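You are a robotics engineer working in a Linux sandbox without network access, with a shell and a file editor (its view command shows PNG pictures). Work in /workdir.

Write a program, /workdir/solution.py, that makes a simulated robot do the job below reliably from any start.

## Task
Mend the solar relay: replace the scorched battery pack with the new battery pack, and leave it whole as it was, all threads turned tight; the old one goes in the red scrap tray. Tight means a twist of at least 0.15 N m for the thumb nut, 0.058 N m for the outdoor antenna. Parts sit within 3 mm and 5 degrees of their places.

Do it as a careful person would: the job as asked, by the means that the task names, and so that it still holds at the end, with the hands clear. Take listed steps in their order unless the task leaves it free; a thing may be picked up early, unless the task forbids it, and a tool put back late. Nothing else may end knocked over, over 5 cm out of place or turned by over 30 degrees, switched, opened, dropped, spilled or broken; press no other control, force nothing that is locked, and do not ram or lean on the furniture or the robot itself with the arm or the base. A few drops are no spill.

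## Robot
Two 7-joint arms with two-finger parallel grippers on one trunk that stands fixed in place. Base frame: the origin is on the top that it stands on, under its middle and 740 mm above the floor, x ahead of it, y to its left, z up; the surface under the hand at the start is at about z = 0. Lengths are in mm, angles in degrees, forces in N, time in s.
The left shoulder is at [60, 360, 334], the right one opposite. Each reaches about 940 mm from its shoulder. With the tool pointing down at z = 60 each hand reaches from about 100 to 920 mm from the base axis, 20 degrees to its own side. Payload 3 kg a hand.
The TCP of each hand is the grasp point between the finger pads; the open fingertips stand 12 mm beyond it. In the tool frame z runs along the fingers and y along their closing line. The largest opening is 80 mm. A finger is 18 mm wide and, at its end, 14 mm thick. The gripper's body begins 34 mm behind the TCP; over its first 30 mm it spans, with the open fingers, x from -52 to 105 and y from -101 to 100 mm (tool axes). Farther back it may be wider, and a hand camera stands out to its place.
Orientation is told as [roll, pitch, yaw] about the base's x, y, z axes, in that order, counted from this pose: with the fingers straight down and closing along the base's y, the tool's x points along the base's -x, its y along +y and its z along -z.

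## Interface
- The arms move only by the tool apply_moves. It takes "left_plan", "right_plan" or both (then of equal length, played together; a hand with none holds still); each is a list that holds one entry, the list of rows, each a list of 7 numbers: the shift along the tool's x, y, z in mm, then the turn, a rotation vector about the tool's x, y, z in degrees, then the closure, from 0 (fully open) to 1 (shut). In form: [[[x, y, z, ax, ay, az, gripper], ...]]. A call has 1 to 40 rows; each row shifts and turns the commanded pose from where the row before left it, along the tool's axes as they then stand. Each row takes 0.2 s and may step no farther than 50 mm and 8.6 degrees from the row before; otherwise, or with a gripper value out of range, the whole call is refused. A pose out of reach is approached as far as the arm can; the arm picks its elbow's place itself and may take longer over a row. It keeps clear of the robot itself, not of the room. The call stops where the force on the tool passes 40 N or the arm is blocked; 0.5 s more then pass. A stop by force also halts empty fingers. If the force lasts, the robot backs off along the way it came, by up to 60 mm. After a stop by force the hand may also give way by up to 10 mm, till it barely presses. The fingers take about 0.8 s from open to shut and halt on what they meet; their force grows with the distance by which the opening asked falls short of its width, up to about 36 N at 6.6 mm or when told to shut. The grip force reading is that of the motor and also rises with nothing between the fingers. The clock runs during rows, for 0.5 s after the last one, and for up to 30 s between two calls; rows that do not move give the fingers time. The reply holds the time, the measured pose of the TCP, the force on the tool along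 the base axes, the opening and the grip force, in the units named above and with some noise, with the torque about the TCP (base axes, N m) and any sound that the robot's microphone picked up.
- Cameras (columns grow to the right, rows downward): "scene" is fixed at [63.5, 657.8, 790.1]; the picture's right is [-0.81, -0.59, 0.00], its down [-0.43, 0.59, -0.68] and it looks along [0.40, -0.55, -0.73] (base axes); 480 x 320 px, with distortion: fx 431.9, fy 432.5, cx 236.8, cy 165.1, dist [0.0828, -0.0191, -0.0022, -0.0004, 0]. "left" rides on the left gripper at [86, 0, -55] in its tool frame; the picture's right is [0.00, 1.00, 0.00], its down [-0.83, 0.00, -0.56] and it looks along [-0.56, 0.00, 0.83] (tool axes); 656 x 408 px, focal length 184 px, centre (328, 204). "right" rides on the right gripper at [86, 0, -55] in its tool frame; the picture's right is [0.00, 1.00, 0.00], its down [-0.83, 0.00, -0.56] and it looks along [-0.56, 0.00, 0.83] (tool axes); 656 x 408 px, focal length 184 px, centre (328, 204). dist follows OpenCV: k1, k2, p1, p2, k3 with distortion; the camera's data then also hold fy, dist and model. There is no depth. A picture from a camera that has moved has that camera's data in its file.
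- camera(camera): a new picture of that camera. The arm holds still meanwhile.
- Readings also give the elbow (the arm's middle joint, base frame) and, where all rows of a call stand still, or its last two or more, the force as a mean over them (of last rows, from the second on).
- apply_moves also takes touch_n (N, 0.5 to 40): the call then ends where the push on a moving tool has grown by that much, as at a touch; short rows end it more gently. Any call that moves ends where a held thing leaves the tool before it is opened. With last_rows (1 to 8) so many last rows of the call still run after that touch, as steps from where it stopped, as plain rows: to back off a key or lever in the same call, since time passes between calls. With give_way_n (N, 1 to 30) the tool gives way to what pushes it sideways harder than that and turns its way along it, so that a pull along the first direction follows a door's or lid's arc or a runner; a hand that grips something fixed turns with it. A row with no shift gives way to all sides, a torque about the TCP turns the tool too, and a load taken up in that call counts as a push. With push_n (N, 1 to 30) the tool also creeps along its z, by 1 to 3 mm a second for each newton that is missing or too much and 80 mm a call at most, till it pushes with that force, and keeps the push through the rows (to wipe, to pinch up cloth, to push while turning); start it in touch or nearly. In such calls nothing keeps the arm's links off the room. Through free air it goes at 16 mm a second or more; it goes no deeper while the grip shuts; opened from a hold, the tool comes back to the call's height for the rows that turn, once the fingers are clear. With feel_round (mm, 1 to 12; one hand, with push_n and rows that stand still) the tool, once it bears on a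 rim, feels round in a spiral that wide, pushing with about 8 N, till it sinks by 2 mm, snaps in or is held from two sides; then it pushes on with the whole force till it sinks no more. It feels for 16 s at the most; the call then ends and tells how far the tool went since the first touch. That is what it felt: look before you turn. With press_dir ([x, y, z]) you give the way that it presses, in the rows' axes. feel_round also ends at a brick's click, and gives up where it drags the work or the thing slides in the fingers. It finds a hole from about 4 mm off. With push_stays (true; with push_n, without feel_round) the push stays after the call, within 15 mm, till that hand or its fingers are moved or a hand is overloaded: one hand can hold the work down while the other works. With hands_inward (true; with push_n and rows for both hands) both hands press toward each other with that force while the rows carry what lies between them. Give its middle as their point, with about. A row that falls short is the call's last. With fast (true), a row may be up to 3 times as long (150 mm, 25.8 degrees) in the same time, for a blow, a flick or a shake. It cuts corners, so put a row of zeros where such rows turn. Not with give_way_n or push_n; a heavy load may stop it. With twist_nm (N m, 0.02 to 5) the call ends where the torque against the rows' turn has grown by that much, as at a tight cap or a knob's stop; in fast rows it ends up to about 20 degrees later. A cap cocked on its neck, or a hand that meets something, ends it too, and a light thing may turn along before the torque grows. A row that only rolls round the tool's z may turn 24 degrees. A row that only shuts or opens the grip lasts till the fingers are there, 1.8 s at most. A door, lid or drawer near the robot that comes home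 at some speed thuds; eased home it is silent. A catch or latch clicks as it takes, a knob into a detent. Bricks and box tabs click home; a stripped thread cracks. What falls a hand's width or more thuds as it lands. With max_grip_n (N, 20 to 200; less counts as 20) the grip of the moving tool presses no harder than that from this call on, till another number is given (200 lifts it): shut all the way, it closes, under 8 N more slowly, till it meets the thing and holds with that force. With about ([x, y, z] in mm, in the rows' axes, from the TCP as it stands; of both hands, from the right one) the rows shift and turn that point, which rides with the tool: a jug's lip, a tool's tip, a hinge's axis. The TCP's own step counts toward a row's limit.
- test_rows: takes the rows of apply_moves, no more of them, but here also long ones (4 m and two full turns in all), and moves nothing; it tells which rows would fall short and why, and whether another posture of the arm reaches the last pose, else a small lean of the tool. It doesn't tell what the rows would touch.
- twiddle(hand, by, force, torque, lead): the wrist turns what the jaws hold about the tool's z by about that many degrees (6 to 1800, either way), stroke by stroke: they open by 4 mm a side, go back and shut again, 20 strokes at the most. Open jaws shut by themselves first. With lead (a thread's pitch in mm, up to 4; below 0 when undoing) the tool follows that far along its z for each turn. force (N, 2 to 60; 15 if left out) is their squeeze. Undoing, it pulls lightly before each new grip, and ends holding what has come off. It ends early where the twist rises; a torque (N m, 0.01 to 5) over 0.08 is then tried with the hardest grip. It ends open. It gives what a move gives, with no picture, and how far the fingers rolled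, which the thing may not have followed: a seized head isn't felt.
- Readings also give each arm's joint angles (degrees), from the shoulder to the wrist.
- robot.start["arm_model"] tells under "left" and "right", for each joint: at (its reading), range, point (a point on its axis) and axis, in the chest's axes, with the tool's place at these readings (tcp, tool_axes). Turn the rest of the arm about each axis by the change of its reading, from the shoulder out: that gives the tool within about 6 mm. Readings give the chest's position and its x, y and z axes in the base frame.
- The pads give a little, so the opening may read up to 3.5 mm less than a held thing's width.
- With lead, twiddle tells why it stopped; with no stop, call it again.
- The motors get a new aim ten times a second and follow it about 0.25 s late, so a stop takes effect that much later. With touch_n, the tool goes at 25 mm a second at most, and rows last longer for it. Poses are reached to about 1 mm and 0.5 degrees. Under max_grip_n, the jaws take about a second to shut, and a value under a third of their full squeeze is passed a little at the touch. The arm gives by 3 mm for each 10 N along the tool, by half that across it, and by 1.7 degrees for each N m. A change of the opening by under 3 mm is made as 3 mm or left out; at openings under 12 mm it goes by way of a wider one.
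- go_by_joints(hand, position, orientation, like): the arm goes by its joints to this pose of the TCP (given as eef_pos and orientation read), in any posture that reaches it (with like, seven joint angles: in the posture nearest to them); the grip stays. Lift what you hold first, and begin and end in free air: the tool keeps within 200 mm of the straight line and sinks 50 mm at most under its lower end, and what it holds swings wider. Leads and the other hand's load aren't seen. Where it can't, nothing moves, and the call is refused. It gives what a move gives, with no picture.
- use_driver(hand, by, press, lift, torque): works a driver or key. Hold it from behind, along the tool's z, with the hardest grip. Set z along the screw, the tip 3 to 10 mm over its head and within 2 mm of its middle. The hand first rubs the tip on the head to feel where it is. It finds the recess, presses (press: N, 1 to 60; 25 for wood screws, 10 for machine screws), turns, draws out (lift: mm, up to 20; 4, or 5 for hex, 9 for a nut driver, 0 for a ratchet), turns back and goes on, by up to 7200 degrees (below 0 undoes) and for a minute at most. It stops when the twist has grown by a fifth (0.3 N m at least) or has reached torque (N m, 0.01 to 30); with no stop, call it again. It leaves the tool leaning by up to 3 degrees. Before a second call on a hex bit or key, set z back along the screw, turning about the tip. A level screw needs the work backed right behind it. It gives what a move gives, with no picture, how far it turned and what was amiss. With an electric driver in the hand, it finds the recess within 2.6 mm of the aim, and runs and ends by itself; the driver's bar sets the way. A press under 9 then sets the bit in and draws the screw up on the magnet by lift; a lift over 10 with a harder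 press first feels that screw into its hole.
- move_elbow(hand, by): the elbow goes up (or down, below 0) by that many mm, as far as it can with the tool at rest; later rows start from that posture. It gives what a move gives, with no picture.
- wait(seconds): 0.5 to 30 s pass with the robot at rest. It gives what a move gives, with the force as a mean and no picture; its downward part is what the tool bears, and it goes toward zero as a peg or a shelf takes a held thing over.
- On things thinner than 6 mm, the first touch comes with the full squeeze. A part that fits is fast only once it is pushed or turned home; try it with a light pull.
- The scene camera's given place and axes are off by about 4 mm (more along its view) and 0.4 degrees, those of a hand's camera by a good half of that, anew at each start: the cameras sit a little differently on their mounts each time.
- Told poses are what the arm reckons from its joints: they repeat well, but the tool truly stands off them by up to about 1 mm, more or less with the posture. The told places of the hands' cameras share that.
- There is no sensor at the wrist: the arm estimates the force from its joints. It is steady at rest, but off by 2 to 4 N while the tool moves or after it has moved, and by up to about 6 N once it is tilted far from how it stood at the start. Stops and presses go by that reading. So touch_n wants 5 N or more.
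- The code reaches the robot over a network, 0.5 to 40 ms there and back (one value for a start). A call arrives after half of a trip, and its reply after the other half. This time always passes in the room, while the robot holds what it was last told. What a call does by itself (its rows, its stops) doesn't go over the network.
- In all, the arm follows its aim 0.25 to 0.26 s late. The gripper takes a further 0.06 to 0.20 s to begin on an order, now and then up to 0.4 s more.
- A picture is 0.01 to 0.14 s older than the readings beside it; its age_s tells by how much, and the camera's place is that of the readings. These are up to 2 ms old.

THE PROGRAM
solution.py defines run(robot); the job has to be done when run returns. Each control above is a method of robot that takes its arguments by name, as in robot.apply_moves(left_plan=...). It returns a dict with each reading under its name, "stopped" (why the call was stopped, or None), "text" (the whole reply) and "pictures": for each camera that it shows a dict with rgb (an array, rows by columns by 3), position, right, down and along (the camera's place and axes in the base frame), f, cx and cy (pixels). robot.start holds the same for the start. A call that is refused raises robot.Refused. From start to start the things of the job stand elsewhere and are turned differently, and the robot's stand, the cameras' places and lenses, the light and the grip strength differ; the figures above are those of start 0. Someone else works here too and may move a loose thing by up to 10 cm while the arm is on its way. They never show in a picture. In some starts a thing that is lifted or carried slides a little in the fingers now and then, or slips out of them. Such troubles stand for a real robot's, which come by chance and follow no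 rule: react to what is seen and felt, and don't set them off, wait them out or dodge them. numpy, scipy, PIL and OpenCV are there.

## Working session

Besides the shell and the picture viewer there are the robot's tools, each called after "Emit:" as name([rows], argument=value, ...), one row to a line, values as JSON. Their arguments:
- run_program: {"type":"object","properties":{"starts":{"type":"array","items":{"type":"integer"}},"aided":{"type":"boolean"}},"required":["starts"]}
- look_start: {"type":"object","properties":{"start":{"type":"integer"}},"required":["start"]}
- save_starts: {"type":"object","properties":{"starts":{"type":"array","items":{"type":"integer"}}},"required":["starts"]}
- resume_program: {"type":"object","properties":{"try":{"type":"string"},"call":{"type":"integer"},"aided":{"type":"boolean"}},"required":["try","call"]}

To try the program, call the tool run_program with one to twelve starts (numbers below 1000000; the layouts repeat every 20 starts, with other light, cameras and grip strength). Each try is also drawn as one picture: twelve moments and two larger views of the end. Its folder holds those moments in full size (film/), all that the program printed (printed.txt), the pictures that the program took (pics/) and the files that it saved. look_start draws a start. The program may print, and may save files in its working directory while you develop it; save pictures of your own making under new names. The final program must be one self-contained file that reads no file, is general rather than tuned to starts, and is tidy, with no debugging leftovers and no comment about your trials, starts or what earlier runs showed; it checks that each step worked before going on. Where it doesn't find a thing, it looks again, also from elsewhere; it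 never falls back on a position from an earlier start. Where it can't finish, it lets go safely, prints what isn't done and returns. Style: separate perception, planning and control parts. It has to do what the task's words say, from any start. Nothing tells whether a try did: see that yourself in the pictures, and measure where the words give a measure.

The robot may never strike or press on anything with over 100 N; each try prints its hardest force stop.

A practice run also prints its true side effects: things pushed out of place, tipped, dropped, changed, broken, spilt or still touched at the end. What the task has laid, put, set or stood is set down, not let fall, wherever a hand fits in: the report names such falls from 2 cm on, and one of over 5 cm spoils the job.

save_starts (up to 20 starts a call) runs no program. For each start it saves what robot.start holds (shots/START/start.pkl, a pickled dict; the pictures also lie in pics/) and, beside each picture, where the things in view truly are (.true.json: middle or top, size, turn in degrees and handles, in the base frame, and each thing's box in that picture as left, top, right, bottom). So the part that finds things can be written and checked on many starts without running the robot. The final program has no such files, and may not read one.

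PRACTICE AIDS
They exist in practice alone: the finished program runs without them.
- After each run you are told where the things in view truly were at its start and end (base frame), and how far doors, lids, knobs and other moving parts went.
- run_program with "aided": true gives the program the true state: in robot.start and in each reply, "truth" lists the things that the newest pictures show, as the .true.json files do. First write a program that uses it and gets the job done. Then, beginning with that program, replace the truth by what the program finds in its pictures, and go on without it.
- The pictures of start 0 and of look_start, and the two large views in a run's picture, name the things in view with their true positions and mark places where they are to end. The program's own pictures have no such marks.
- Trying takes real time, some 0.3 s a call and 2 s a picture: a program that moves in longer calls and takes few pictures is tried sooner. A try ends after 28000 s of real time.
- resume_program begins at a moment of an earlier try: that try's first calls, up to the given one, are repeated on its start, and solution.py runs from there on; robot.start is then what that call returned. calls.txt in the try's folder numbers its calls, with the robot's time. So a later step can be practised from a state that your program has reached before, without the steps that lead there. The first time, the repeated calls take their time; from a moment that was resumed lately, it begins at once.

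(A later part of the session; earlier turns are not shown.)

```bash
cd /workdir; cat src/20_vision.py src/22_search.py src/24_table.py
```

```text
# =============================================================================
# Perception
# =============================================================================

WOOD_RGB = np.array([0.61, 0.50, 0.35], np.float32)


def band(value, low, high, soft):
    """1 between low and high, fading to 0 over `soft` on either side."""
    return np.clip(np.minimum(value - low, high - value) / soft + 1, 0, 1)


def balance(rgb):
    """Remove colour cast and exposure, with the table's wood as the reference."""
    image = rgb.astype(np.float32) / 255
    hue, sat, val = cv2.split(cv2.cvtColor(image, cv2.COLOR_RGB2HSV))
    wood = (hue > 24) & (hue < 48) & (sat > 0.33) & (sat < 0.68) & (val > 0.25)
    if wood.mean() < 0.02:
        return image
    return image * (WOOD_RGB / np.median(image[wood], axis=0))


def classify(image):
    """How well each pixel fits each colour class, from 0 to 1."""
    hue, sat, val = cv2.split(cv2.cvtColor(image, cv2.COLOR_RGB2HSV))
    warm = wrap(hue)
    chroma = sat * val
    fit = np.zeros((HAND + 1, *hue.shape), np.float32)
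    fit[WOOD] = band(warm, 29, 42, 5) * band(sat, 0.33, 0.55, 0.1) * band(val, 0.33, 9, 0.12)
    fit[GREY] = fit[WHITE] = band(sat, -1, 0.17, 0.12) * band(val, 0.3, 9, 0.12)
    fit[DARK] = band(val, -1, 0.22, 0.12) * band(chroma, -1, 0.06, 0.05)
    fit[HOLE] = np.maximum(band(val, -1, 0.22, 0.1), band(val / cv2.dilate(val, np.ones((9, 9))).clip(0.1), -1, 0.5, 0.2))
    fit[BLUE] = band(hue, 210, 235, 12) * band(sat, 0.5, 9, 0.2) * band(chroma, 0.11, 9, 0.06)
    fit[NAVY] = band(hue, 205, 260, 25) * band(chroma, 0.05, 0.22, 0.04) * band(val, -1, 0.45, 0.15)
    fit[RED] = band(warm, -15, 6, 7) * band(sat, 0.42, 9, 0.17)
    fit[ORANGE] = band(warm, 14, 25, 5) * band(sat, 0.62, 9, 0.1)
    fit[BROWN] = band(warm, 14, 32, 5) * band(chroma, 0.04, 0.16, 0.04) * band(val, -1, 0.5, 0.1)
    fit[SOOT] = band(chroma, -1, 0.05, 0.04) * band(val, -1, 0.5, 0.1)
    fit[YELLOW] = band(warm, 36, 55, 8) * band(sat, 0.5, 9, 0.25)
    return fit


class View:
    """One picture of a hand camera, with the hand that blocks part of it."""

    def __init__(self, picture, mount, tcp, opening):
        self.image = balance(picture["rgb"])
        self.fit = classify(self.image)
        axes = Rotation.from_matrix(np.column_stack([picture["right"], picture["down"], picture["along"]]))
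        self.hand = Thing("hand", hand_model(opening), Pose(axes.as_matrix() @ CAMERA_IN_TOOL.R.T, tcp))
        self.told = self.hand.pose @ CAMERA_IN_TOOL
        self.focal = picture["f"]
        self.middle = np.array([picture["cx"], picture["cy"]]) - 0.5
        self.size = np.array(self.image.shape[1::-1])
        self.mount = mount

    @property
    def camera(self):
        return self.told @ self.mount.error

    def project(self, points):
        local = self.camera.inverse() @ points
        depth = np.maximum(local[..., 2:], 1.0)
        return local[..., :2] / depth * self.focal + self.middle

    def rays(self, pixels):
        return unit(np.c_[(pixels - self.middle) / self.focal, np.ones(len(pixels))] @ self.camera.R.T)

    def contains(self, pixels, margin=0):
        return ((pixels >= margin) & (pixels <= self.size - 1 - margin)).all(-1)

    def fit_at(self, colours, pixels):
        index = np.clip(np.rint(pixels), 0, self.size - 1).astype(int)
        return self.fit[colours, index[..., 1], index[..., 0]]

    def cast(self, pixels, things):
        """What should show at these pixels: distance, colour class and index of the thing."""
        origin, rays = self.camera.t, self.rays(pixels)
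        distance, colour, owner = np.full(len(rays), np.inf), np.full(len(rays), WOOD), np.full(len(rays), -1)
        for index, thing in enumerate([*things, self.hand]):
            start, local = thing.pose.inverse() @ origin, rays @ thing.pose.R
            for solid in thing.model.solids:
                to_centre = solid.centre - start
                near = np.flatnonzero(to_centre @ to_centre - (local @ to_centre) ** 2 < solid.radius ** 2)
                if not len(near):
                    continue
                reach, face = solid.hit(start, local[near])
                first = reach < distance[near]
                seen = near[first]
                distance[seen], owner[seen] = reach[first], index
                colour[seen] = solid.colour_at(start + local[seen] * reach[first, None], face[first] == 1)
        return distance, colour, owner


class Mount:
    """How a camera truly sits, relative to the place that is told for it."""

    def __init__(self):
        self.error, self.known = Pose(), False

    def vector(self):
        return np.r_[self.error.t, Rotation.from_matrix(self.error.R).as_rotvec(degrees=True)]


def outline(view, things, others):
    """Points where `things` should show a change of colour, with their direction in the picture."""
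    parts = []
    for thing in things:
        model = thing.model
        towards = thing.pose.inverse() @ view.camera.t - model.points
        rim = (towards * model.left).sum(1) * (towards * model.right).sum(1) < 0
        parts.append(np.c_[thing.pose @ model.points[rim], model.tangents[rim] @ thing.pose.R.T])
    points, tangents = np.hsplit(np.vstack(parts), 2)
    pixels = view.project(points)
    along = unit(view.project(points + 0.1 * tangents) - pixels)
    normals = np.c_[along[:, 1], -along[:, 0]]
    keep = view.contains(pixels, 4)
    points, pixels, normals = points[keep], pixels[keep], normals[keep]
    sides = np.vstack([pixels - 0.6 * normals, pixels + 0.6 * normals])
    distance, colour, _ = [a.reshape(2, -1) for a in view.cast(sides, [*things, *others])]
    own = np.linalg.norm(points - view.camera.t, axis=1)
    keep = (distance.min(0) > own * 0.975 - 1) & (colour[0] != colour[1]) & (colour.max(0) != HAND)
    return points[keep], pixels[keep], normals[keep], colour[:, keep]


def trace(view, pixels, normals, colours, reach):
    """Find each expected change of colour along its normal: offset in pixels and confidence."""
    steps = np.arange(-reach - 2.5, reach + 2.75, 0.5)
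    line = (pixels[:, None] + steps[:, None] * normals[:, None]).astype(np.float32)
    aside = 0.8 * np.c_[-normals[:, 1], normals[:, 0]].astype(np.float32)[:, None]
    profile = sum(cv2.remap(view.image, line + k * aside, None, cv2.INTER_LINEAR, borderMode=cv2.BORDER_REPLICATE)
                  for k in (-1, 0, 1)) / 3
    change = profile[:, 6:-4] - profile[:, 4:-6]
    grey = change.mean(2, keepdims=True)
    strength = np.sqrt((grey ** 2).sum(2) + 3 * ((change - grey) ** 2).sum(2))
    lead = view.fit_at(colours[0][:, None], line) - view.fit_at(colours[1][:, None], line)
    right_way = np.clip(lead[:, 2:-8] - lead[:, 8:-2], 0, 1)
    for alike in ((BROWN, WOOD), (WHITE, GREY)):
        right_way[np.isin(colours, alike).all(0)] = 1
    offsets = steps[5:-5]
    peak = np.zeros(strength.shape, bool)
    peak[:, 1:-1] = (strength[:, 1:-1] >= strength[:, :-2]) & (strength[:, 1:-1] > strength[:, 2:])
    merit = peak * right_way * np.minimum(strength / 0.08, 1) * strength ** 0.25
    best = np.clip((merit * np.exp(-0.5 * (offsets / reach) ** 2)).argmax(1), 1, len(offsets) - 2)
    row = np.arange(len(best))
    before, here, after = (strength[row, best + k] for k in (-1, 0, 1))
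    shift = np.clip(0.5 * (before - after) / np.minimum(before - 2 * here + after, -1e-6), -0.5, 0.5)
    confidence = (peak * right_way * np.minimum(strength / 0.08, 1))[row, best]
    return offsets[best] + 0.5 * shift, confidence


def sensitivity(view, points, normals, pivot):
    """Pixels along the normals per mm and degree of the thing (base axes) and of the mount."""
    camera = view.camera
    local = camera.inverse() @ points
    slope = np.c_[normals, -(normals * local[:, :2]).sum(1) / local[:, 2]] * (view.focal / local[:, 2:])
    world = slope @ camera.R.T
    return np.c_[world, np.radians(np.cross(points - pivot, world)), -slope, -np.radians(np.cross(local, slope))]


class Fit:
    """The outcome of fitting: the move that lays the things on the picture, and how well."""

    def __init__(self, things, move, edges, count, area):
        self.move, self.edges, self.count, self.area = move, edges, count, area
        self.things = [thing.at(move @ thing.pose) for thing in things]
        self.pose = self.things[0].pose
        self.quality = edges * area * min(1.0, count / 12)


RESTING = (30, 30, 0.02, 0.02, 0.02, 30)
LOOSE = (30, 30, 3, 2, 2, 30)
FREE = (30, 30, 10, 8, 8, 30)
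IN_HAND = (4, 0.6, 4, 1, 4, 1.5)
ROUND_IN_HAND = (0.25, 0.25, 3, 0.2, 0.3, 0.02)
MOUNT_SPREAD = np.array([2.5, 2.5, 3.5, 0.2, 0.2, 0.2])


def fit_pose(things, views, others=(), spread=RESTING, axes=None, reaches=(7, 4, 2.5, 2), calibrate=False):
    """Move `things` as one body till their outlines lie on the pictures' edges.

    spread: how far the body may be from its pose along and about `axes` (base axes if None).
    calibrate: fit the camera's mount too, which takes views from several sides.
    """
    axes = np.eye(3) if axes is None else axes
    frame = np.kron(np.eye(2), axes)
    firm = np.r_[1 / np.square(spread), 1 / MOUNT_SPREAD ** 2 if calibrate else np.full(6, 1e12)]
    pivot, state, move = things[0].centre, np.zeros(12), Pose()
    mount = views[0].mount
    if calibrate:
        state[6:] = mount.vector()
    edges = count = 0
    for reach in reaches:
        rows, offsets, trust = [], [], []
        for view in views:
            points, pixels, normals, colours = outline(view, [t.at(move @ t.pose) for t in things], others)
            if len(points):
                offset, confidence = trace(view, pixels, normals, colours, reach)
                rows.append(sensitivity(view, points, normals, move @ pivot))
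                offsets.append(offset)
                trust.append(confidence)
        if not rows:
            return Fit(things, move, 0, 0, 0)
        rows, offsets, trust = np.vstack(rows), np.concatenate(offsets), np.concatenate(trust)
        rows[:, :6] = rows[:, :6] @ frame
        count = len(offsets)
        noise = 0.3 * math.sqrt(max(1.0, count / (30 * len(views))))
        step = np.zeros(12)
        for scale in np.geomspace(reach, max(0.5, reach / 5), 6):
            weight = trust / (1 + ((offsets - rows @ step) / scale) ** 2) ** 2 / noise ** 2
            step = np.linalg.solve(rows.T * weight @ rows + np.diag(firm), rows.T @ (weight * offsets) - firm * state)
        state += step
        R = turn(axes @ state[3:6])
        move = Pose(R, pivot + axes @ state[:3] - R @ pivot)
        if calibrate:
            mount.error = Pose(turn(state[9:]), state[6:9])
        edges = np.mean((np.abs(offsets - rows @ step) < 0.9) & (trust > 0.25))
    return Fit(things, move, edges, count, agreement([t.at(move @ t.pose) for t in things], views, others))


def fit_mount(things, views, others):
    return fit_pose(things, views, others, reaches=(9, 7, 5, 4, 3, 2, 2), calibrate=True)


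def agreement(things, views, others=()):
    """How well the pictures show the colours that `things` should have, from 0 to 1."""
    total, count = np.zeros(HAND + 1), np.zeros(HAND + 1)
    corners = np.vstack([t.pose @ t.model.corners for t in things])
    for view in views:
        frame = np.clip(view.project(corners), 0, view.size - 1)
        low, high = frame.min(0), frame.max(0)
        step = max(1.0, math.sqrt(np.prod(high - low) / 2500))
        pixels = np.mgrid[low[0]:high[0]:step, low[1]:high[1]:step].reshape(2, -1).T
        _, colour, owner = view.cast(pixels, [*things, *others])
        mine = (owner >= 0) & (owner < len(things)) & (colour < ANY)
        np.add.at(total, colour[mine], view.fit_at(colour[mine], pixels[mine]))
        np.add.at(count, colour[mine], 1)
    weight = np.sqrt(count)
    return float((total / np.maximum(count, 1)) @ weight / weight.sum()) if count.any() else 0.0


CAMERA_IN_TOOL = Pose(turn([0, -34.23, 0]) @ turn([0, 0, 90]), (85.7, 0, -54.2))


def hand_model(opening):
    """What the gripper hides from its own camera, a little oversize, in the tool frame."""
    solids = [box(HAND, 58, 220, -90, -32, traced=False)]
    for side in (1, -1):
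        def cut(z, inner, outer):
            return rect(21, outer - inner, z, 0, side * (opening / 2 + (inner + outer) / 2))
        solids += [Solid(HAND, cut(-10, -1.5, 20), cut(13.5, -1.5, 16), traced=False),
                   Solid(HAND, cut(-26, 14, 38), cut(-8, 2, 20), traced=False),
                   Solid(HAND, cut(-36, 8, 42), cut(-22, 8, 36), traced=False)]
    return Model(solids)


def resting(model, R):
    """The pose in which a model, turned by R, lies on the table with its middle over the origin."""
    corners = model.corners @ R.T
    middle = R @ model.centre
    return Pose(R, (-middle[0], -middle[1], -corners[:, 2].min()))


def probes(things):
    """Sample points for a quick test of a pose: places, normals, colour classes and weights.

    Points with a negative weight lie just outside the outline, where the main colour has to end.
    """
    random = np.random.default_rng(0)
    points, normals, colours = [], [], []
    solids = [(thing.pose, solid) for thing in things for solid in thing.model.solids]
    areas = [[np.linalg.norm(np.cross(f, np.roll(f, -1, 0)).sum(0)) for f in s.faces] for _, s in solids]
    density = 1500 / sum(map(sum, areas))
    for (pose, solid), sizes in zip(solids, areas):
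        for index, (face, normal) in enumerate(zip(solid.faces, solid.normals @ pose.R.T)):
            if normal[2] > -0.3:
                n = random.poisson(sizes[index] * density * (0.4 + max(0, normal[2])))
                local = random.dirichlet(np.full(len(face), 1.5 / len(face)), n) @ face
                local += 0.1 * (face.mean(0) - local)
                points.append(pose @ local)
                normals.append(np.tile(normal, (n, 1)))
                colours.append(solid.colour_at(local, np.full(n, index == 1)))
    points, normals, colours = np.vstack(points), np.vstack(normals), np.concatenate(colours)
    bare = colours < ANY
    for pose, solid in solids:
        bare &= ((pose.inverse() @ (points + 2 * normals)) @ solid.normals.T > solid.offsets).any(1)
    chosen, weights = [], []
    for colour in np.unique(colours[bare]):
        own = random.permutation(np.flatnonzero(bare & (colours == colour)))
        chosen += list(own[:24])
        weights += [len(own) ** 0.3 / len(own[:24])] * len(own[:24])
    body = things[0].pose @ things[0].model.corners
    angles = np.arange(12) * np.pi / 6
    outward = np.c_[np.cos(angles), np.sin(angles), np.zeros(12)]
    planes = ConvexHull(body[:, :2]).equations
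    slope = outward[:, :2] @ planes[:, :2].T
    reach = np.where(slope > 1e-6, -planes[:, 2] / np.maximum(slope, 1e-6), np.inf).min(1)
    foot = outward * (reach + 4 + 0.06 * things[0].model.radius)[:, None]
    return (np.vstack([points[chosen], foot, foot + (0, 0, body[:, 2].max())]),
            np.vstack([normals[chosen], outward, -outward]),
            np.r_[colours[chosen], np.full(24, things[0].model.colour)], np.r_[weights, np.full(24, -1.0)])


def usable_pixels(view, others, colour):
    """Mask of the pixels that show neither the hand nor a known thing that could be mistaken."""
    columns, rows = view.size // 4
    pixels = np.mgrid[:rows, :columns][::-1].reshape(2, -1).T * 4 + 1.5
    _, colours, owner = view.cast(pixels, others)
    printed = [i for i, thing in enumerate(others) if thing.model is LEAFLET]
    hidden = (colours == HAND) | (colours == colour) | np.isin(owner, printed)
    mask = cv2.erode((~hidden).reshape(rows, columns).astype(np.uint8), np.ones((2, 2), np.uint8))
    return cv2.resize(mask, tuple(int(n) for n in view.size), interpolation=cv2.INTER_NEAREST) > 0


def look_up(view, layer, points):
    """Values of a per-pixel layer where these points show; 0 outside the picture."""
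    pixels = view.project(points)
    index = np.clip(np.rint(pixels), 0, view.size - 1).astype(int)
    return layer[index[..., 1], index[..., 0]] * view.contains(pixels)


def quick_scores(probe, places, yaw, views, masks):
    """How well the sample points match the pictures at each place, for one yaw."""
    points, normals, colours, weights = probe
    R = turn([0, 0, yaw]).T
    points, normals = (places[:, None] + points @ R).astype(np.float32), normals @ R
    total, seen = np.zeros(len(places)), np.zeros(len(places))
    for view, mask in zip(views, masks):
        facing = ((view.camera.t - points) * normals).sum(-1) > 0
        valid = facing & look_up(view, mask, points)
        match = view.fit_at(colours, view.project(points)) * valid
        inner, outer = np.maximum(weights, 0), np.maximum(-weights, 0)
        share = (valid @ inner) / np.maximum(facing @ inner, 1e-6)
        score = match @ inner / np.maximum(valid @ inner, 1e-6) - 0.6 * (match @ outer) / np.maximum(valid @ outer, 1)
        total += score * share ** 2
        seen += share ** 2
    return total / (seen + 0.3)


def square(middle, span, step):
    """Places on the table round a middle."""
    grid = np.mgrid[-span:span:step, -span:span:step].reshape(2, -1).T + middle[:2]
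    return np.c_[grid, np.zeros(len(grid))]


def search(things, views, others, middle, span, ways=None, lift=None, spread=RESTING, tries=5):
    """Look for `things`, one rigid body, up to `span` from a place. Returns the fits, the best first.

    ways: poses in which it may lie, if not as now. lift: raises places on the table to where it may rest.
    """
    model = things[0].model
    step = max(3.5, model.radius / 10)
    grid = lift(square(middle, span, step)) if lift else square(middle, span, step)
    masks = [usable_pixels(view, others, model.colour) for view in views]
    blurred = [cv2.blur(view.fit[model.colour] * mask, (5, 5)) for view, mask in zip(views, masks)]
    guesses = []
    ways = ways or [Pose.flat(0, 0, things[0].pose.t[2])]
    for lying in ways:
        body = [t.at(lying @ things[0].pose.inverse() @ t.pose) for t in things]
        probe = probes(body)
        main = probe[0][(probe[2] == model.colour) & (probe[3] > 0)]
        spots = grid[:, None] + (main[:8] - main.mean(0)) * 0.3 + main.mean(0)
        hits = sum(look_up(view, layer, spots).mean(1) for view, layer in zip(views, blurred))
        chances = sum(look_up(view, mask, spots).mean(1) for view, mask in zip(views, masks))
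        likely = np.argsort(-hits / (chances + 0.3))[:1200]
        places = grid[likely[(hits / (chances + 0.3))[likely] > 0.12]]
        if not len(places):
            continue
        period = model.period if abs(lying.R[2, 2]) > 0.99 else 360
        yaws = np.arange(0, max(period, 1), 10)
        scores = np.array([quick_scores(probe, places, yaw, views, masks) for yaw in yaws])
        for _ in range(tries):
            i, j = np.unravel_index(scores.argmax(), scores.shape)
            close = places[j] + np.mgrid[-2:3, -2:3, :1].reshape(3, -1).T * step / 3
            fine = {yaw: quick_scores(probe, close, yaw, views, masks) for yaw in yaws[i] + np.arange(-6, 7, 3)}
            yaw = max(fine, key=lambda y: fine[y].max())
            place = Pose.flat(*close[fine[yaw].argmax()], yaw)
            guesses.append((fine[yaw].max(), [t.at(place @ t.pose) for t in body]))
            near = np.linalg.norm(places - places[j], axis=1) < 0.6 * model.radius
            scores[np.ix_(np.abs(wrap(yaws - yaws[i], period or 360)) < 45, near)] = -1
    guesses.sort(key=lambda guess: -guess[0])
    fits = [fit_pose(body, views, others, spread, reaches=(6, 4, 3, 2))
            for score, body in guesses[:tries + len(ways)] if score > 0.6 * guesses[0][0] > 0]
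    return sorted(fits, key=lambda fit: -fit.quality)


CELL = 4.0
CORNER = np.array([-100.0, -700.0])
CELLS = np.mgrid[:250, :375].transpose(1, 2, 0) * CELL + CORNER


def cell_values(raster, points):
    index = np.clip(np.rint((points[..., :2] - CORNER) / CELL), 0, np.array(raster.shape) - 1).astype(int)
    return raster[index[..., 0], index[..., 1]]


def grown(raster, by):
    size = 2 * round(by / CELL) + 1
    return cv2.dilate(raster, cv2.getStructuringElement(cv2.MORPH_ELLIPSE, (size, size)) if size > 3 else None)


def tops(thing):
    """Raster of how high a thing stands over the table."""
    near = np.linalg.norm(CELLS - thing.centre[:2], axis=-1) < thing.model.radius + CELL
    sky = np.r_[thing.centre[:2], 1e5]
    rays = unit(np.c_[CELLS[near], np.zeros(near.sum())] - sky)
    reach = np.min([solid.hit(thing.pose.inverse() @ sky, rays @ thing.pose.R)[0]
                    for solid in thing.model.solids], axis=0)
    raster = np.zeros(CELLS.shape[:2], np.float32)
    raster[near] = np.maximum(sky[2] + reach * rays[:, 2], 0)
    return raster


def surroundings(wood):
    """Raster of the robot's own posts, of the wall behind the table and of what may stand beside it."""
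    raster = np.max([tops(fixture) for fixture in FIXTURES], axis=0)
    sides = np.flatnonzero(wood.sum(0) > 25)
    raster[:, :sides[0]] = raster[:, sides[-1]:] = 320
    raster[np.flatnonzero(wood.sum(1) > 20)[-1] - 3:] = 2000
    return raster


def height_map(things, around):
    """Raster of how high anything stands over the table, a little oversize."""
    raster = np.max([around, *[grown(tops(thing), 4) if thing.model is LEAFLET else tops(thing)
                               for thing in things]], axis=0)
    return grown(raster + np.float32(3) * (raster > 0), 4)


def bare_wood(views):
    """Raster of the table top: true where some picture shows bare wood."""
    points = np.dstack([CELLS, np.zeros(CELLS.shape[:2])])
    seen = [look_up(view, cv2.blur(view.fit[WOOD], (3, 3)) * usable_pixels(view, [], HAND), points) for view in views]
    wood = (np.max(seen, axis=0) > 0.5).astype(np.uint8)
    return cv2.morphologyEx(wood, cv2.MORPH_OPEN, np.ones((3, 3), np.uint8)) > 0


def find_leaflet(wood, views):
    """The standing leaflet hides a strip of wood, with bare wood before it and at both ends."""
    along = np.linspace(-200, 200, 21)
    hidden = np.array([(x, y, 0) for x in along for y in (-90, -70, -40)])
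    before = np.array([(x, -103, 0) for x in along])
    beside = np.array([(x, y, 0) for x in (-220, 220) for y in (-100, -90, -75)])
    places = CELLS[110:230:2, 50:300:2].reshape(-1, 2)
    best, pose = 0.0, None
    for yaw in range(-130, -49, 2):
        share = [cell_values(wood, places[:, None] + (Pose.flat(0, 0, 0, yaw) @ points)[:, :2]).mean(1)
                 for points in (hidden, before, beside)]
        score = (1 - share[0]) ** 2 * share[1] * (0.2 + 0.8 * share[2])
        if score.max() > best:
            best, pose = score.max(), Pose.flat(*places[score.argmax()], 0, yaw)
    if best < 0.35:
        return None
    return fit_pose([Thing("leaflet", LEAFLET, pose)], views, reaches=(12, 8, 5, 3)).things[0]
```

```bash
cd /workdir; cat src/26_scene.py
```

```text
FOUND = 0.3


def best(*fits):
    return max(fits, key=lambda fit: fit.quality)


def settled(part, pose, floor):
    """The pose in which a part comes to rest on a floor if it is let go a little tipped."""
    way = max(part.ways, key=lambda way: way[2] @ pose.R[2])
    yaw = Pose(pose.R @ way.T).yaw
    return Pose.flat(*(pose @ part.model.centre)[:2], floor, yaw) @ resting(part.model, way)


def is_sure(fit):
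    return fit.quality > 0.5 or (fit.quality > FOUND and fit.edges > 0.7)


class Scene:
    """What is believed to be where; pictures keep it up to date."""

    def __init__(self):
        self.wood = self.around = self.leaflet = None
        self.base, self.tray = Thing("relay", BASE, Pose()), Thing("tray", TRAY, Pose())
        self.parts = relay_parts()
        self.old_pack, self.new_pack = self.parts[-2:]
        self.new_pack.where = "table"
        self.place_relay(Pose())

    def relay(self):
        """The base with the parts on it, the one that shows most first."""
        fitted = [part for part in self.parts if part.where == "relay"]
        return sorted([self.base, *fitted], key=lambda thing: thing.model is not COVER)

    def things(self, *without):
        everything = [self.leaflet, self.tray, self.base, *[part for part in self.parts if part.where]]
        return [thing for thing in everything if thing not in without]

    def heights(self, *without):
        return height_map(self.things(*without), self.around)

    def place_relay(self, pose):
        self.base.pose = Pose.flat(*pose.t[:2], 0, pose.yaw)
        for part in self.parts:
            if part.where == "relay":
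                part.pose = self.base.pose @ part.slot

    def update(self, body, fit):
        """Take over the place and yaw that a fit gives a resting body."""
        thing, period = body[0], body[0].model.period
        if self.base in body:
            self.place_relay(fit.things[body.index(self.base)].pose)
        elif thing.pose.tilt > 1:
            thing.pose = fit.pose
        else:
            turned = wrap(fit.pose.yaw - thing.pose.yaw, period) if period else 0
            thing.pose = Pose.flat(*fit.pose.t[:2], thing.pose.t[2], thing.pose.yaw + turned)

    def survey(self, views):
        """Find everything in pictures of the whole table. False if something is missing."""
        self.wood = bare_wood(views)
        self.leaflet = find_leaflet(self.wood, views)
        if self.leaflet is None:
            return False
        self.around = surroundings(self.wood)
        relay, mount, middle = self.relay(), views[0].mount, np.array([400, 50])
        trials = []
        for fit in search(relay, views, [self.leaflet], middle, 520):
            mount.error = Pose()
            trials.append((fit_mount(fit.things, views, [self.leaflet]), mount.error))
        fit, mount.error = max(trials, key=lambda trial: trial[0].quality, default=(None, Pose()))
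        log("survey", [round(float(f.quality), 2) for f, _ in trials], mount.vector())  # DEV
        if fit is None or fit.quality < FOUND:
            return False
        self.update(relay, fit)
        self.leaflet = fit_pose([self.leaflet], views, relay).things[0]
        known = [self.leaflet, *relay]
        for thing in (self.tray, self.new_pack):
            fits = search([thing], views, known, middle, 520)
            log("survey", thing.name, [round(float(f.quality), 2) for f in fits])  # DEV
            if not fits or fits[0].quality < FOUND:
                return False
            self.update([thing], fits[0])
            known.append(thing)
        return True

    def calibrate(self, views):
        """Fit a camera's mount and the relay's pose together."""
        relay = self.relay()
        fit = fit_mount(relay, views, self.things(*relay))
        log("calibrate", fit.quality, views[0].mount.vector())  # DEV
        views[0].mount.known = fit.quality > 0.55
        if views[0].mount.known:
            self.update(relay, fit)
        return views[0].mount.known

    def follow(self, thing, views, span=130):
        """Bring a resting thing's pose up to date, searching if it has been moved. False if it isn't seen."""
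        body = self.relay() if thing in self.relay() else [thing]
        others = self.things(*body)
        fit = fit_pose(body, views, others)
        if thing in (self.old_pack, self.new_pack) and body == [thing] and thing.pose.tilt < 1:
            fit = best(fit, fit_pose([thing.at(fit.pose @ Pose.flat(0, 0, 0, 180))], views, others))
        if not is_sure(fit) and span and thing.pose.tilt < 1:
            log("  weak", thing.name, fit.quality)  # DEV
            found = best(fit, *search(body, views, others, body[0].pose.t, span))
            fit = found if found.quality > 1.3 * fit.quality else fit
        report("follow", body[0].name, fit, body[0])  # DEV
        if fit.quality < FOUND:
            return False
        self.update(body, fit)
        return True

    def review(self, views, missing):
        """Update all resting things that these pictures show well, but for a missing one."""
        for thing in [self.base, self.tray, *[part for part in self.parts if part.where == "table"]]:
            if thing is not missing and sum(np.linalg.norm(view.camera.t - thing.centre) < 380
                                            and view.contains(view.project(thing.centre), 30) for view in views) > 1:
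                self.follow(thing, views)

    def follow_held(self, part, view):
        """Measure how a part sits in the fingers; it is left as believed where the picture doesn't tell."""
        others, axes = self.things(part), view.hand.pose.R
        spread = IN_HAND if part.model.period else ROUND_IN_HAND
        fit = fit_pose([part], [view], others, spread, axes)
        if fit.edges < 0.65:
            log("  weak held", part.name, fit.quality, fit.edges)  # DEV
            slid = best(*[fit_pose([part.at(part.pose.shifted(z=-z))], [view], others, spread, axes) for z in (4, 8, 13)])
            fit = slid if slid.quality > 1.2 * fit.quality else fit
        report("held", part.name, fit, part)  # DEV
        if fit.edges > 0.5 and fit.area > 0.3:
            part.pose = fit.pose

    def locate(self, part, views, middle, span):
        """Find a part however it has come to lie. False if it isn't seen."""
        others = self.things(part)
        surface = np.max([tops(thing) for thing in others if thing is not self.leaflet], axis=0)
        props = grown(surface, part.model.radius)

        def on_surface(places):
            return places + np.outer(cell_values(surface, places), (0, 0, 1))

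        def on_props(places):
            return np.vstack([places[cell_values(props, places) > z] + (0, 0, z) for z in range(0, 80, 8)])

        ways = [resting(part.model, way) for way in part.ways]
        homes = [self.base.pose @ part.slot.shifted(z=part.turns * PITCH) @ Pose.flat(0, 0, 0, yaw) for yaw in (0, 180)]
        fits = [fit_pose([part.at(home)], views, others, LOOSE) for home in homes]
        fit = best(*fits, *search([part], views, others, middle, span, ways, on_surface))
        loosened = fit_pose(fit.things, views, others, FREE)
        log("  locate", part.name, fit.quality, fit.pose.t, fit.pose.tilt, "free", loosened.quality, loosened.pose.tilt)  # DEV
        if best(fit, loosened).quality < 0.6 and len(on_props(square(middle, span, 8))):
            tips = [(0, 0, 0), (22, 0, 0), (-22, 0, 0), (0, 22, 0), (0, -22, 0), (0, 45, 0), (0, -45, 0)]
            ways = [resting(part.model, turn(tip) @ way) for way in part.ways for tip in tips]
            loosened = best(loosened, *search([part], views, others, middle, span, ways, on_props, FREE))
        if loosened.quality > 1.12 * fit.quality + 0.02:
            fit = loosened
        report("locate", part.name, fit, part)  # DEV
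        if fit.quality < FOUND:
            return False
        self.settle(part, fit.pose)
        return True

    def settle(self, part, pose):
        """Note a part's pose, turned as little as its symmetry allows, and tell from it where the part is."""
        if part.model.period == 180:
            pose = min(pose, pose @ Pose.flat(0, 0, 0, 180), key=lambda p: -p.R[:, 0] @ part.pose.R[:, 0])
        elif not part.model.period and 3 < pose.tilt < 177:
            pose = pose @ Pose.flat(0, 0, 0, math.degrees(math.atan2(pose.R[2, 1], pose.R[2, 0])))
        in_slot = (self.base.pose @ part.slot).inverse() @ pose
        in_tray = self.tray.pose.inverse() @ pose @ part.model.centre
        turned = abs(wrap(in_slot.yaw, 180)) if part.model.period else 0
        if np.linalg.norm(in_slot.t[:2]) < 3.5 and max(in_slot.tilt, turned) < 6 and pose.t[2] < STUD_TOP:
            part.where = "studs"
        elif part is self.old_pack and (np.abs(in_tray) < (62, 42, 26)).all() and abs(wrap(pose.tilt, 90)) < 12:
            part.where = "tray"
        else:
            part.where = "table" if pose.tilt < 1 and abs(pose.t[2]) < 1 else "astray"
        part.pose = pose
        log("  settled", part.where, pose.t, pose.tilt)  # DEV

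    def is_seated(self, part, views):
        fit = fit_pose([part], views, self.things(part), LOOSE)
        report("seated", part.name, fit, part)  # DEV
        turned = abs(fit.move.yaw) if part.model.period else 0
        return (fit.quality > FOUND and np.linalg.norm(fit.pose.t - part.pose.t) < 2.5
                and max(turned, fit.pose.tilt) < 4)

    def relay_is_flat(self, view):
        relay = self.relay()
        fit = fit_pose(relay, [view], self.things(*relay), LOOSE)
        report("flat", relay[0].name, fit, relay[0])  # DEV
        return fit.quality > FOUND and fit.pose.tilt < 1.5 and fit.pose.t[2] - relay[0].pose.t[2] < 2
```

```bash
cd /workdir; cat src/30_planning.py
```

```text
# =============================================================================
# Planning
# =============================================================================
# A stance is a pose of the tool as (x, y, z, yaw, lean about its x, lean about its y).
# Its yaw is not wrapped: it tells how far the wrist is wound.

WRIST_IN_TOOL = (0, 0, -215)
CEILING = 480


def upright(x, y, z, yaw):
    return np.array([x, y, z, yaw, 0.0, 0.0])


def changed(stance, z=None, yaw=None):
    return np.r_[stance[:2], stance[2] if z is None else z, stance[3] if yaw is None else yaw, stance[4:]]


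def backed(stance, distance):
    """The stance drawn back along the tool's axis."""
    return np.r_[tool_pose(stance) @ (0, 0, -distance), stance[3:]]


def lean_of(tool):
    return 180 - tool.tilt


def tool_pose(stance):
    return Pose(turn([0, 0, stance[3]]) @ DOWN @ turn([stance[4], stance[5], 0]), stance[:3])


def stance_of(pose, near_yaw):
    down = -pose.R[2]
    axis = np.cross(down, (0, 0, 1))
    lean = unit(axis) * math.degrees(math.atan2(np.linalg.norm(axis), down[2]))
    yaw = Pose(pose.R @ turn(lean).T @ DOWN).yaw
    return np.r_[pose.t, near_yaw + wrap(yaw - near_yaw), lean[:2]]


def between(start, goal, step):
    """Stances from start to goal, close enough for one row each."""
    gap = np.asarray(goal) - start
    n = max(1, math.ceil(np.linalg.norm(gap[:3]) / step), math.ceil(np.linalg.norm(gap[3:]) / 8.2))
    return list(np.linspace(start, goal, n + 1)[1:])


class Reach:
    """Where one arm works well with the tool pointing down."""

    NEAR, FAR, CAMERA_NEAR, OTHER_NEAR = 285, 788, 228, 190
    WRIST = (-190, 100)

    def __init__(self, side):
        self.refused = []
        self.sign = 1 if side == "left" else -1
        self.shoulder = np.array([60.0, 360.0 * self.sign])
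        self.open_side = (-80 * self.sign, -45 * self.sign)
        self.rest = upright(280, 670 * self.sign, 380, 50 * self.sign)

    def distance(self, place):
        return np.linalg.norm(np.asarray(place)[..., :2] - self.shoulder, axis=-1)

    def bearing(self, place):
        way = np.asarray(place)[..., :2] - self.shoulder
        return np.degrees(np.arctan2(way[..., 1], way[..., 0]))

    def place_at(self, distance, bearing):
        return self.shoulder + distance * np.array([math.cos(math.radians(bearing)), math.sin(math.radians(bearing))])

    def yaw_at(self, place, wrist):
        return self.bearing(place) + self.sign * wrist

    def wrist(self, stance):
        return self.sign * (stance[3] - self.bearing(stance))

    def stance_for(self, tool):
        """The stance for a pose of the tool, with the wrist wound to lie nearest to the middle of its range."""
        return stance_of(tool, self.yaw_at(tool.t, sum(self.WRIST) / 2))

    def covers(self, place):
        return (self.NEAR < self.distance(place)) & (self.distance(place) < self.FAR)

    def allows(self, stance):
        wrist, camera = tool_pose(stance) @ [WRIST_IN_TOOL, (113, 0, -50)]
        return (self.covers(wrist) and self.distance(camera) >= self.CAMERA_NEAR
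                and self.WRIST[0] <= self.wrist(stance) <= self.WRIST[1])

    def ease(self, stance):
        """By how much the wrist keeps off the limits of its reach and off the other arm's shoulder."""
        wrist = tool_pose(stance) @ WRIST_IN_TOOL
        own, other = self.distance(wrist), self.distance(wrist * (1, -1, 1))
        return min(own - self.NEAR, self.FAR - own, other - self.OTHER_NEAR)

    def has_refused(self, stance):
        """Whether the arm has already failed to get to a stance like this one."""
        return any((np.abs(stance - other) < (20, 20, 60, 35, 15, 15)).all() for other in self.refused)

    def nearest(self, place, margin=90):
        """The place nearest to the given one where the wrist may turn all round."""
        own, other = self.distance(CELLS), self.distance(CELLS * (1, -1))
        places = CELLS[(self.NEAR + margin < own) & (own < self.FAR - margin) & (other > self.OTHER_NEAR + margin)]
        return places[np.linalg.norm(places - place[:2], axis=1).argmin()]


def slab(x0, x1, y0, y1, z):
    x, y = np.meshgrid(*[np.linspace(a, b, math.ceil(abs(b - a) / 9) + 1) for a, b in ((x0, x1), (y0, y1))])
    return np.c_[x.ravel(), y.ravel(), np.full(x.size, z)]


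@functools.lru_cache(64)
def hand_points(opening, least=None):
    """Points on the underside of gripper, camera and fingers, in the tool frame.

    least: the narrowest opening that the fingers pass through, if they move.
    """
    slabs = [slab(-26, 26, -101, 101, -34), slab(-33, 33, -101, 101, -48),
             slab(-53, -26, -17, 17, -44), slab(26, 114, -35, 35, -46)]
    inner = (opening if least is None else least) / 2
    for side in (1, -1):
        slabs += [slab(-9, 9, side * inner, side * (opening / 2 + outer), z)
                  for outer, z in ((14, 12), (21, -6), (40, -20))]
    return np.vstack(slabs)


def footprint(model):
    """Points that cover a model's underside."""
    low, high = model.corners.min(0), model.corners.max(0)
    return slab(low[0], high[0], low[1], high[1], low[2])


WRIST_POINTS = np.vstack([ring(50, -80), ring(63, -130), ring(63, -180), ring(110, -230), ring(110, -300)])


def slack(heights, stance, points):
    """By how much points that ride with the tool clear what is under them."""
    if math.hypot(*stance[4:]) > 20:
        points = np.vstack([points, WRIST_POINTS])
    points = tool_pose(stance) @ points
    return float((points[:, 2] - cell_values(heights, points)).min())


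def swing(reach, start, goal):
    """Stances a third of a row apart that swing round the shoulder from start to goal."""
    ends = np.array([[reach.distance(s), reach.bearing(s), *s[2:]] for s in (start, goal)])
    length = math.hypot(ends[1, 0] - ends[0, 0], ends[:, 0].max() * math.radians(ends[1, 1] - ends[0, 1]))
    rows = max(1, math.ceil(length / 34), math.ceil(np.linalg.norm(goal[3:] - start[3:]) / 8.1))
    return [np.r_[reach.place_at(*row[:2]), row[2:]] for row in np.linspace(*ends, 3 * rows + 1)[1:]]


def route(reach, corners, heights, points, floor):
    """Stances past these corners, no higher than the things below demand and no lower than floor."""
    start, goal = corners[0], corners[-1]
    path = [start, *[stance for a, b in zip(corners, corners[1:]) for stance in swing(reach, a, b)]]
    need = np.array([stance[2] - slack(heights, stance, points) + 10 for stance in path])
    need = np.array([need[max(0, i - 4):i + 5].max() for i in range(0, len(need), 3)])
    need = np.minimum(np.maximum.accumulate(need), np.maximum.accumulate(need[::-1])[::-1])
    gone = np.arange(len(need)) * 25
    z = np.max([need, np.full(len(need), floor), start[2] - gone, goal[2] - gone[::-1]], axis=0)
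    path = [start, *[changed(stance, z=height) for stance, height in zip(path[::3], z)], goal]
    return [stance for a, b in zip(path, path[1:]) if np.abs(b - a).max() > 0.01 for stance in between(a, b, 45)]


def routes(reach, start, goal, heights, points, floor):
    """Ways from start to goal, short and low ones first. The wrist turns on the way or at one place."""
    def wound(place, like):
        return np.r_[place[:2], like[2], reach.yaw_at(place, reach.wrist(like)), like[4:]]

    bearing = (reach.bearing(start) + reach.bearing(goal)) / 2
    places = [start, goal, reach.place_at(420, bearing), reach.place_at(600, bearing)]
    plans = [[start, goal], *[[start, wound(place, start), wound(place, goal), goal] for place in places]]
    ways = [route(reach, corners, heights, points, floor) or [goal] for corners in plans]
    costs = [(max(stance[2] for stance in way), len(way)) for way in ways]
    order = sorted(range(len(ways)), key=lambda i: costs[i][0] / 8 + costs[i][1])
    return [ways[i] for i in order if costs[i][0] < CEILING]


def is_inside(points, model, margin):
    return any((points @ solid.normals.T < solid.offsets + margin).all(1).any() for solid in model.solids)


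class Planner:
    """Chooses how to grip one part and where to put it next, on its way to "relay", "tray" or "table"."""

    COMFORT = 35

    def __init__(self, scene, part, goal, main, helper):
        self.scene, self.part, self.goal, self.main, self.helper = scene, part, goal, main, helper
        self.takers = [main, helper] if goal == "tray" else [main]
        self.heights = scene.heights(part)
        self.roomy = grown(self.heights, 12)
        self.round_relay = scene.heights(part, *scene.relay())
        self.usual_grips = [grip for grip in part.upright_grips() if not grip.cost]
        self.spots = functools.cache(lambda: self.free_spots(15) + self.free_spots(50))
        self.goes_direct = functools.cache(lambda reach, grip: bool(self.direct(reach, grip)))

    def stance(self, reach, tool, heights, opening):
        """The stance for a pose of the tool, or None if it is out of reach or not clear."""
        if lean_of(tool) > 56:
            return None
        stance = reach.stance_for(tool)
        clear = reach.allows(stance) and slack(heights, stance, hand_points(opening)) > 1.5
        return stance if clear and not reach.has_refused(stance) else None

    def variants(self, pose, in_slot=False):
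        """The poses of a round part that are as good as this one."""
        if self.part.model.period:
            return [pose]
        return [pose @ Pose.flat(0, 0, 0, yaw) for yaw in (self.part.yaws if in_slot else ALL_ROUND)]

    # ----- where to put it -----

    def free_spots(self, ease):
        """Poses on bare wood, the best first, that leave room for the hand wherever it has yet to work."""
        scene, part = self.scene, self.part
        free = scene.wood & (self.heights == 0)
        room = cv2.distanceTransform(free.astype(np.uint8), cv2.DIST_L2, 5) * CELL
        loose = [other for other in scene.parts if other is not part and other.where in ("table", "astray")]
        keep_off = [(other.centre, other.opening / 2 + 45) for other in loose]
        if part.model.height > 40:
            sooner = [other for other in loose if scene.parts.index(other) > scene.parts.index(part)]
            keep_off += [(scene.base.pose @ (*stud, 0), 140) for stud in STUDS]
            keep_off += [(other.centre, 140) for other in [scene.tray, *sooner]]
        for place, radius in keep_off:
            room[np.linalg.norm(CELLS - place[:2], axis=-1) < radius - ease] = 0
        places = CELLS[::4, ::4][room[::4, ::4] > 15]
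        places = places[np.any([reach.covers(places) for reach in self.takers], axis=0)]
        cramped = sum(np.maximum(0, 240 - np.linalg.norm(places - fixture.centre[:2], axis=1)) for fixture in FIXTURES)
        way = np.linalg.norm(places - scene.base.centre[:2], axis=1) + 2 * cramped
        spots = []
        for yaw in range(0, 360 if part.model.period else 1, 20):
            covered = (Pose.flat(0, 0, 0, yaw) @ footprint(part.model))[:, :2]
            least = cell_values(room, places[:, None] + covered).min(1)
            cost = way + 3 * np.maximum(0, 50 - least)
            cost += 0.7 * abs(wrap(yaw - part.pose.yaw)) * bool(part.model.period)
            spots += [(c, *place, yaw) for c, place in zip(cost[least > 15], places[least > 15])]
        return [Pose.flat(x, y, 0, yaw) for _, x, y, yaw in sorted(spots)]

    def landing(self, grip):
        """The pose nearest to upright in which a grip can set the part down on an empty table, and its cost.

        A squat part may be let go a little tipped: it settles by itself.
        """
        part, points = self.part, hand_points(grip.opening)
        for rank, way in enumerate(part.ways):
            for tip in (0,) if part.model is ANTENNA else (0, 6, -6, 12, -12, 18, -18):
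                pose = resting(part.model, way @ turn(tip * grip.pose.R[:, 1]))
                tool = pose @ grip.pose
                if lean_of(tool) < 56 and abs(tool.R[2, 1]) < 0.1 and (tool @ points)[:, 2].min() > 1.5:
                    return pose, 500 * rank + 8 * abs(tip) + lean_of(tool)
        return None, math.inf

    def direct(self, reach, grip):
        """Pairs of stance and target with which this grip takes the part straight to the relay or the tray."""
        part, scene = self.part, self.scene
        if self.goal == "relay" and reach is self.main and grip.proper:
            options = [(self.stance(reach, target @ grip.pose, self.round_relay, part.opening), target)
                       for target in self.variants(scene.base.pose @ part.slot, True)]
            return [option for option in options if option[0] is not None]
        way = min(part.ways, key=lambda way: lean_of(Pose(way) @ grip.pose))
        if self.goal == "tray" and lean_of(Pose(way) @ grip.pose) < 3:
            options = []
            for lean, x, yaw in itertools.product((0, 14, -14, 24, -24), (0, -20, 20), range(0, 360, 30)):
                lying = resting(part.model, way @ turn(lean * grip.pose.R[:, 1]))
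                target = scene.tray.pose @ Pose.flat(x, 0, TRAY_FLOOR, yaw) @ lying
                stance = self.stance(reach, target @ grip.pose, self.heights, grip.width + 8)
                if stance is not None and reach.ease(stance) > 10:
                    cost = (abs(lean) + abs(x) / 5 + abs(wrap(yaw, 180)) / 8 + abs(reach.wrist(stance) + 45) / 30
                            + max(0, self.COMFORT - reach.ease(stance)))
                    options.append((cost, stance, target))
            return [option[1:] for option in sorted(options, key=lambda option: option[0])[:1]]
        return []

    def leads_on(self, spot):
        """Whether the part, standing upright at a spot, is easily picked up again and taken to its goal."""
        for reach in self.takers:
            for stance, grip in self.picks(reach, spot, self.roomy, self.usual_grips):
                if reach.ease(stance) > self.COMFORT and (self.goal == "table" or self.goes_direct(reach, grip)):
                    return True
        return False

    def aside(self, reach, grip):
        """Pairs of stance and target with which this grip sets the part down at the best spot on the table."""
        lying, _ = self.landing(grip)
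        for spot in self.spots() if lying else ():
            if reach.covers(spot.t):
                options = [(self.stance(reach, place @ lying @ grip.pose, self.roomy, grip.opening), place @ lying)
                           for place in self.variants(spot)]
                options = [(stance, target) for stance, target in options
                           if stance is not None and reach.ease(stance) > self.COMFORT]
                if options and self.leads_on(spot):
                    return options
        return []

    def put(self, reach, grip, wrist):
        """Where the held part goes next, as (where, stance, target) with the wrist near an angle; or None."""
        options = self.direct(reach, grip)
        where, options = (self.goal, options) if options else ("table", self.aside(reach, grip))
        return (where, *min(options, key=lambda option: abs(reach.wrist(option[0]) - wrist))) if options else None

    # ----- how to take it -----

    def picks(self, reach, pose, heights, grips, in_slot=False):
        """Pairs of stance and grip that are feasible on the part at a pose."""
        for variant in self.variants(pose, in_slot):
            for grip in grips:
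                stance = self.stance(reach, variant @ grip.pose, heights, grip.opening)
                if stance is not None:
                    yield stance, grip

    def safe_leaning_grips(self):
        """The leaning grips in which the hand touches the part with its pads only."""
        model = self.part.model
        return [grip for grip in self.part.leaning_grips()
                if (grip.pose.inverse() @ model.corners)[:, 2].min() > -30
                and not is_inside(grip.pose @ hand_points(grip.width + 5), model, 1)]

    def pick(self, start):
        """The best (reach, stance, grip) from which the part can be put somewhere useful, or None."""
        part, in_slot = self.part, self.part.where in ("relay", "studs")
        if in_slot:
            return self.best_pick([self.main], self.round_relay, self.usual_grips, start, in_slot)
        reaches = [self.main, self.helper]
        return (self.best_pick(reaches, self.heights, part.upright_grips(part.where == "table"), start)
                or self.best_pick(reaches, self.heights, self.safe_leaning_grips(), start))

    def best_pick(self, reaches, heights, grips, start, in_slot=False):
        landing_cost = functools.cache(lambda grip: self.landing(grip)[1])
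        options = []
        for reach in reaches:
            for stance, grip in self.picks(reach, self.part.pose, heights, grips, in_slot):
                wrist = reach.wrist(stance)
                cost = (grip.cost + 2 * abs(stance[4]) + abs(stance[5]) + 120 * (reach is self.helper)
                        + 0.5 * abs(wrist + 45) + 0.15 * abs(wrist - reach.wrist(start))
                        + (0 if self.goes_direct(reach, grip) else 400 + landing_cost(grip))
                        + 30 * max(0, self.COMFORT - 10 - reach.ease(stance)))
                options.append((cost, reach, stance, grip))
        tried = set()
        for cost, reach, stance, grip in sorted(options, key=lambda option: option[0]):
            if cost < math.inf and (reach, grip) not in tried and len(tried) < 12:
                tried.add((reach, grip))
                if self.goes_direct(reach, grip) or self.aside(reach, grip):
                    return reach, stance, grip
        return None
```

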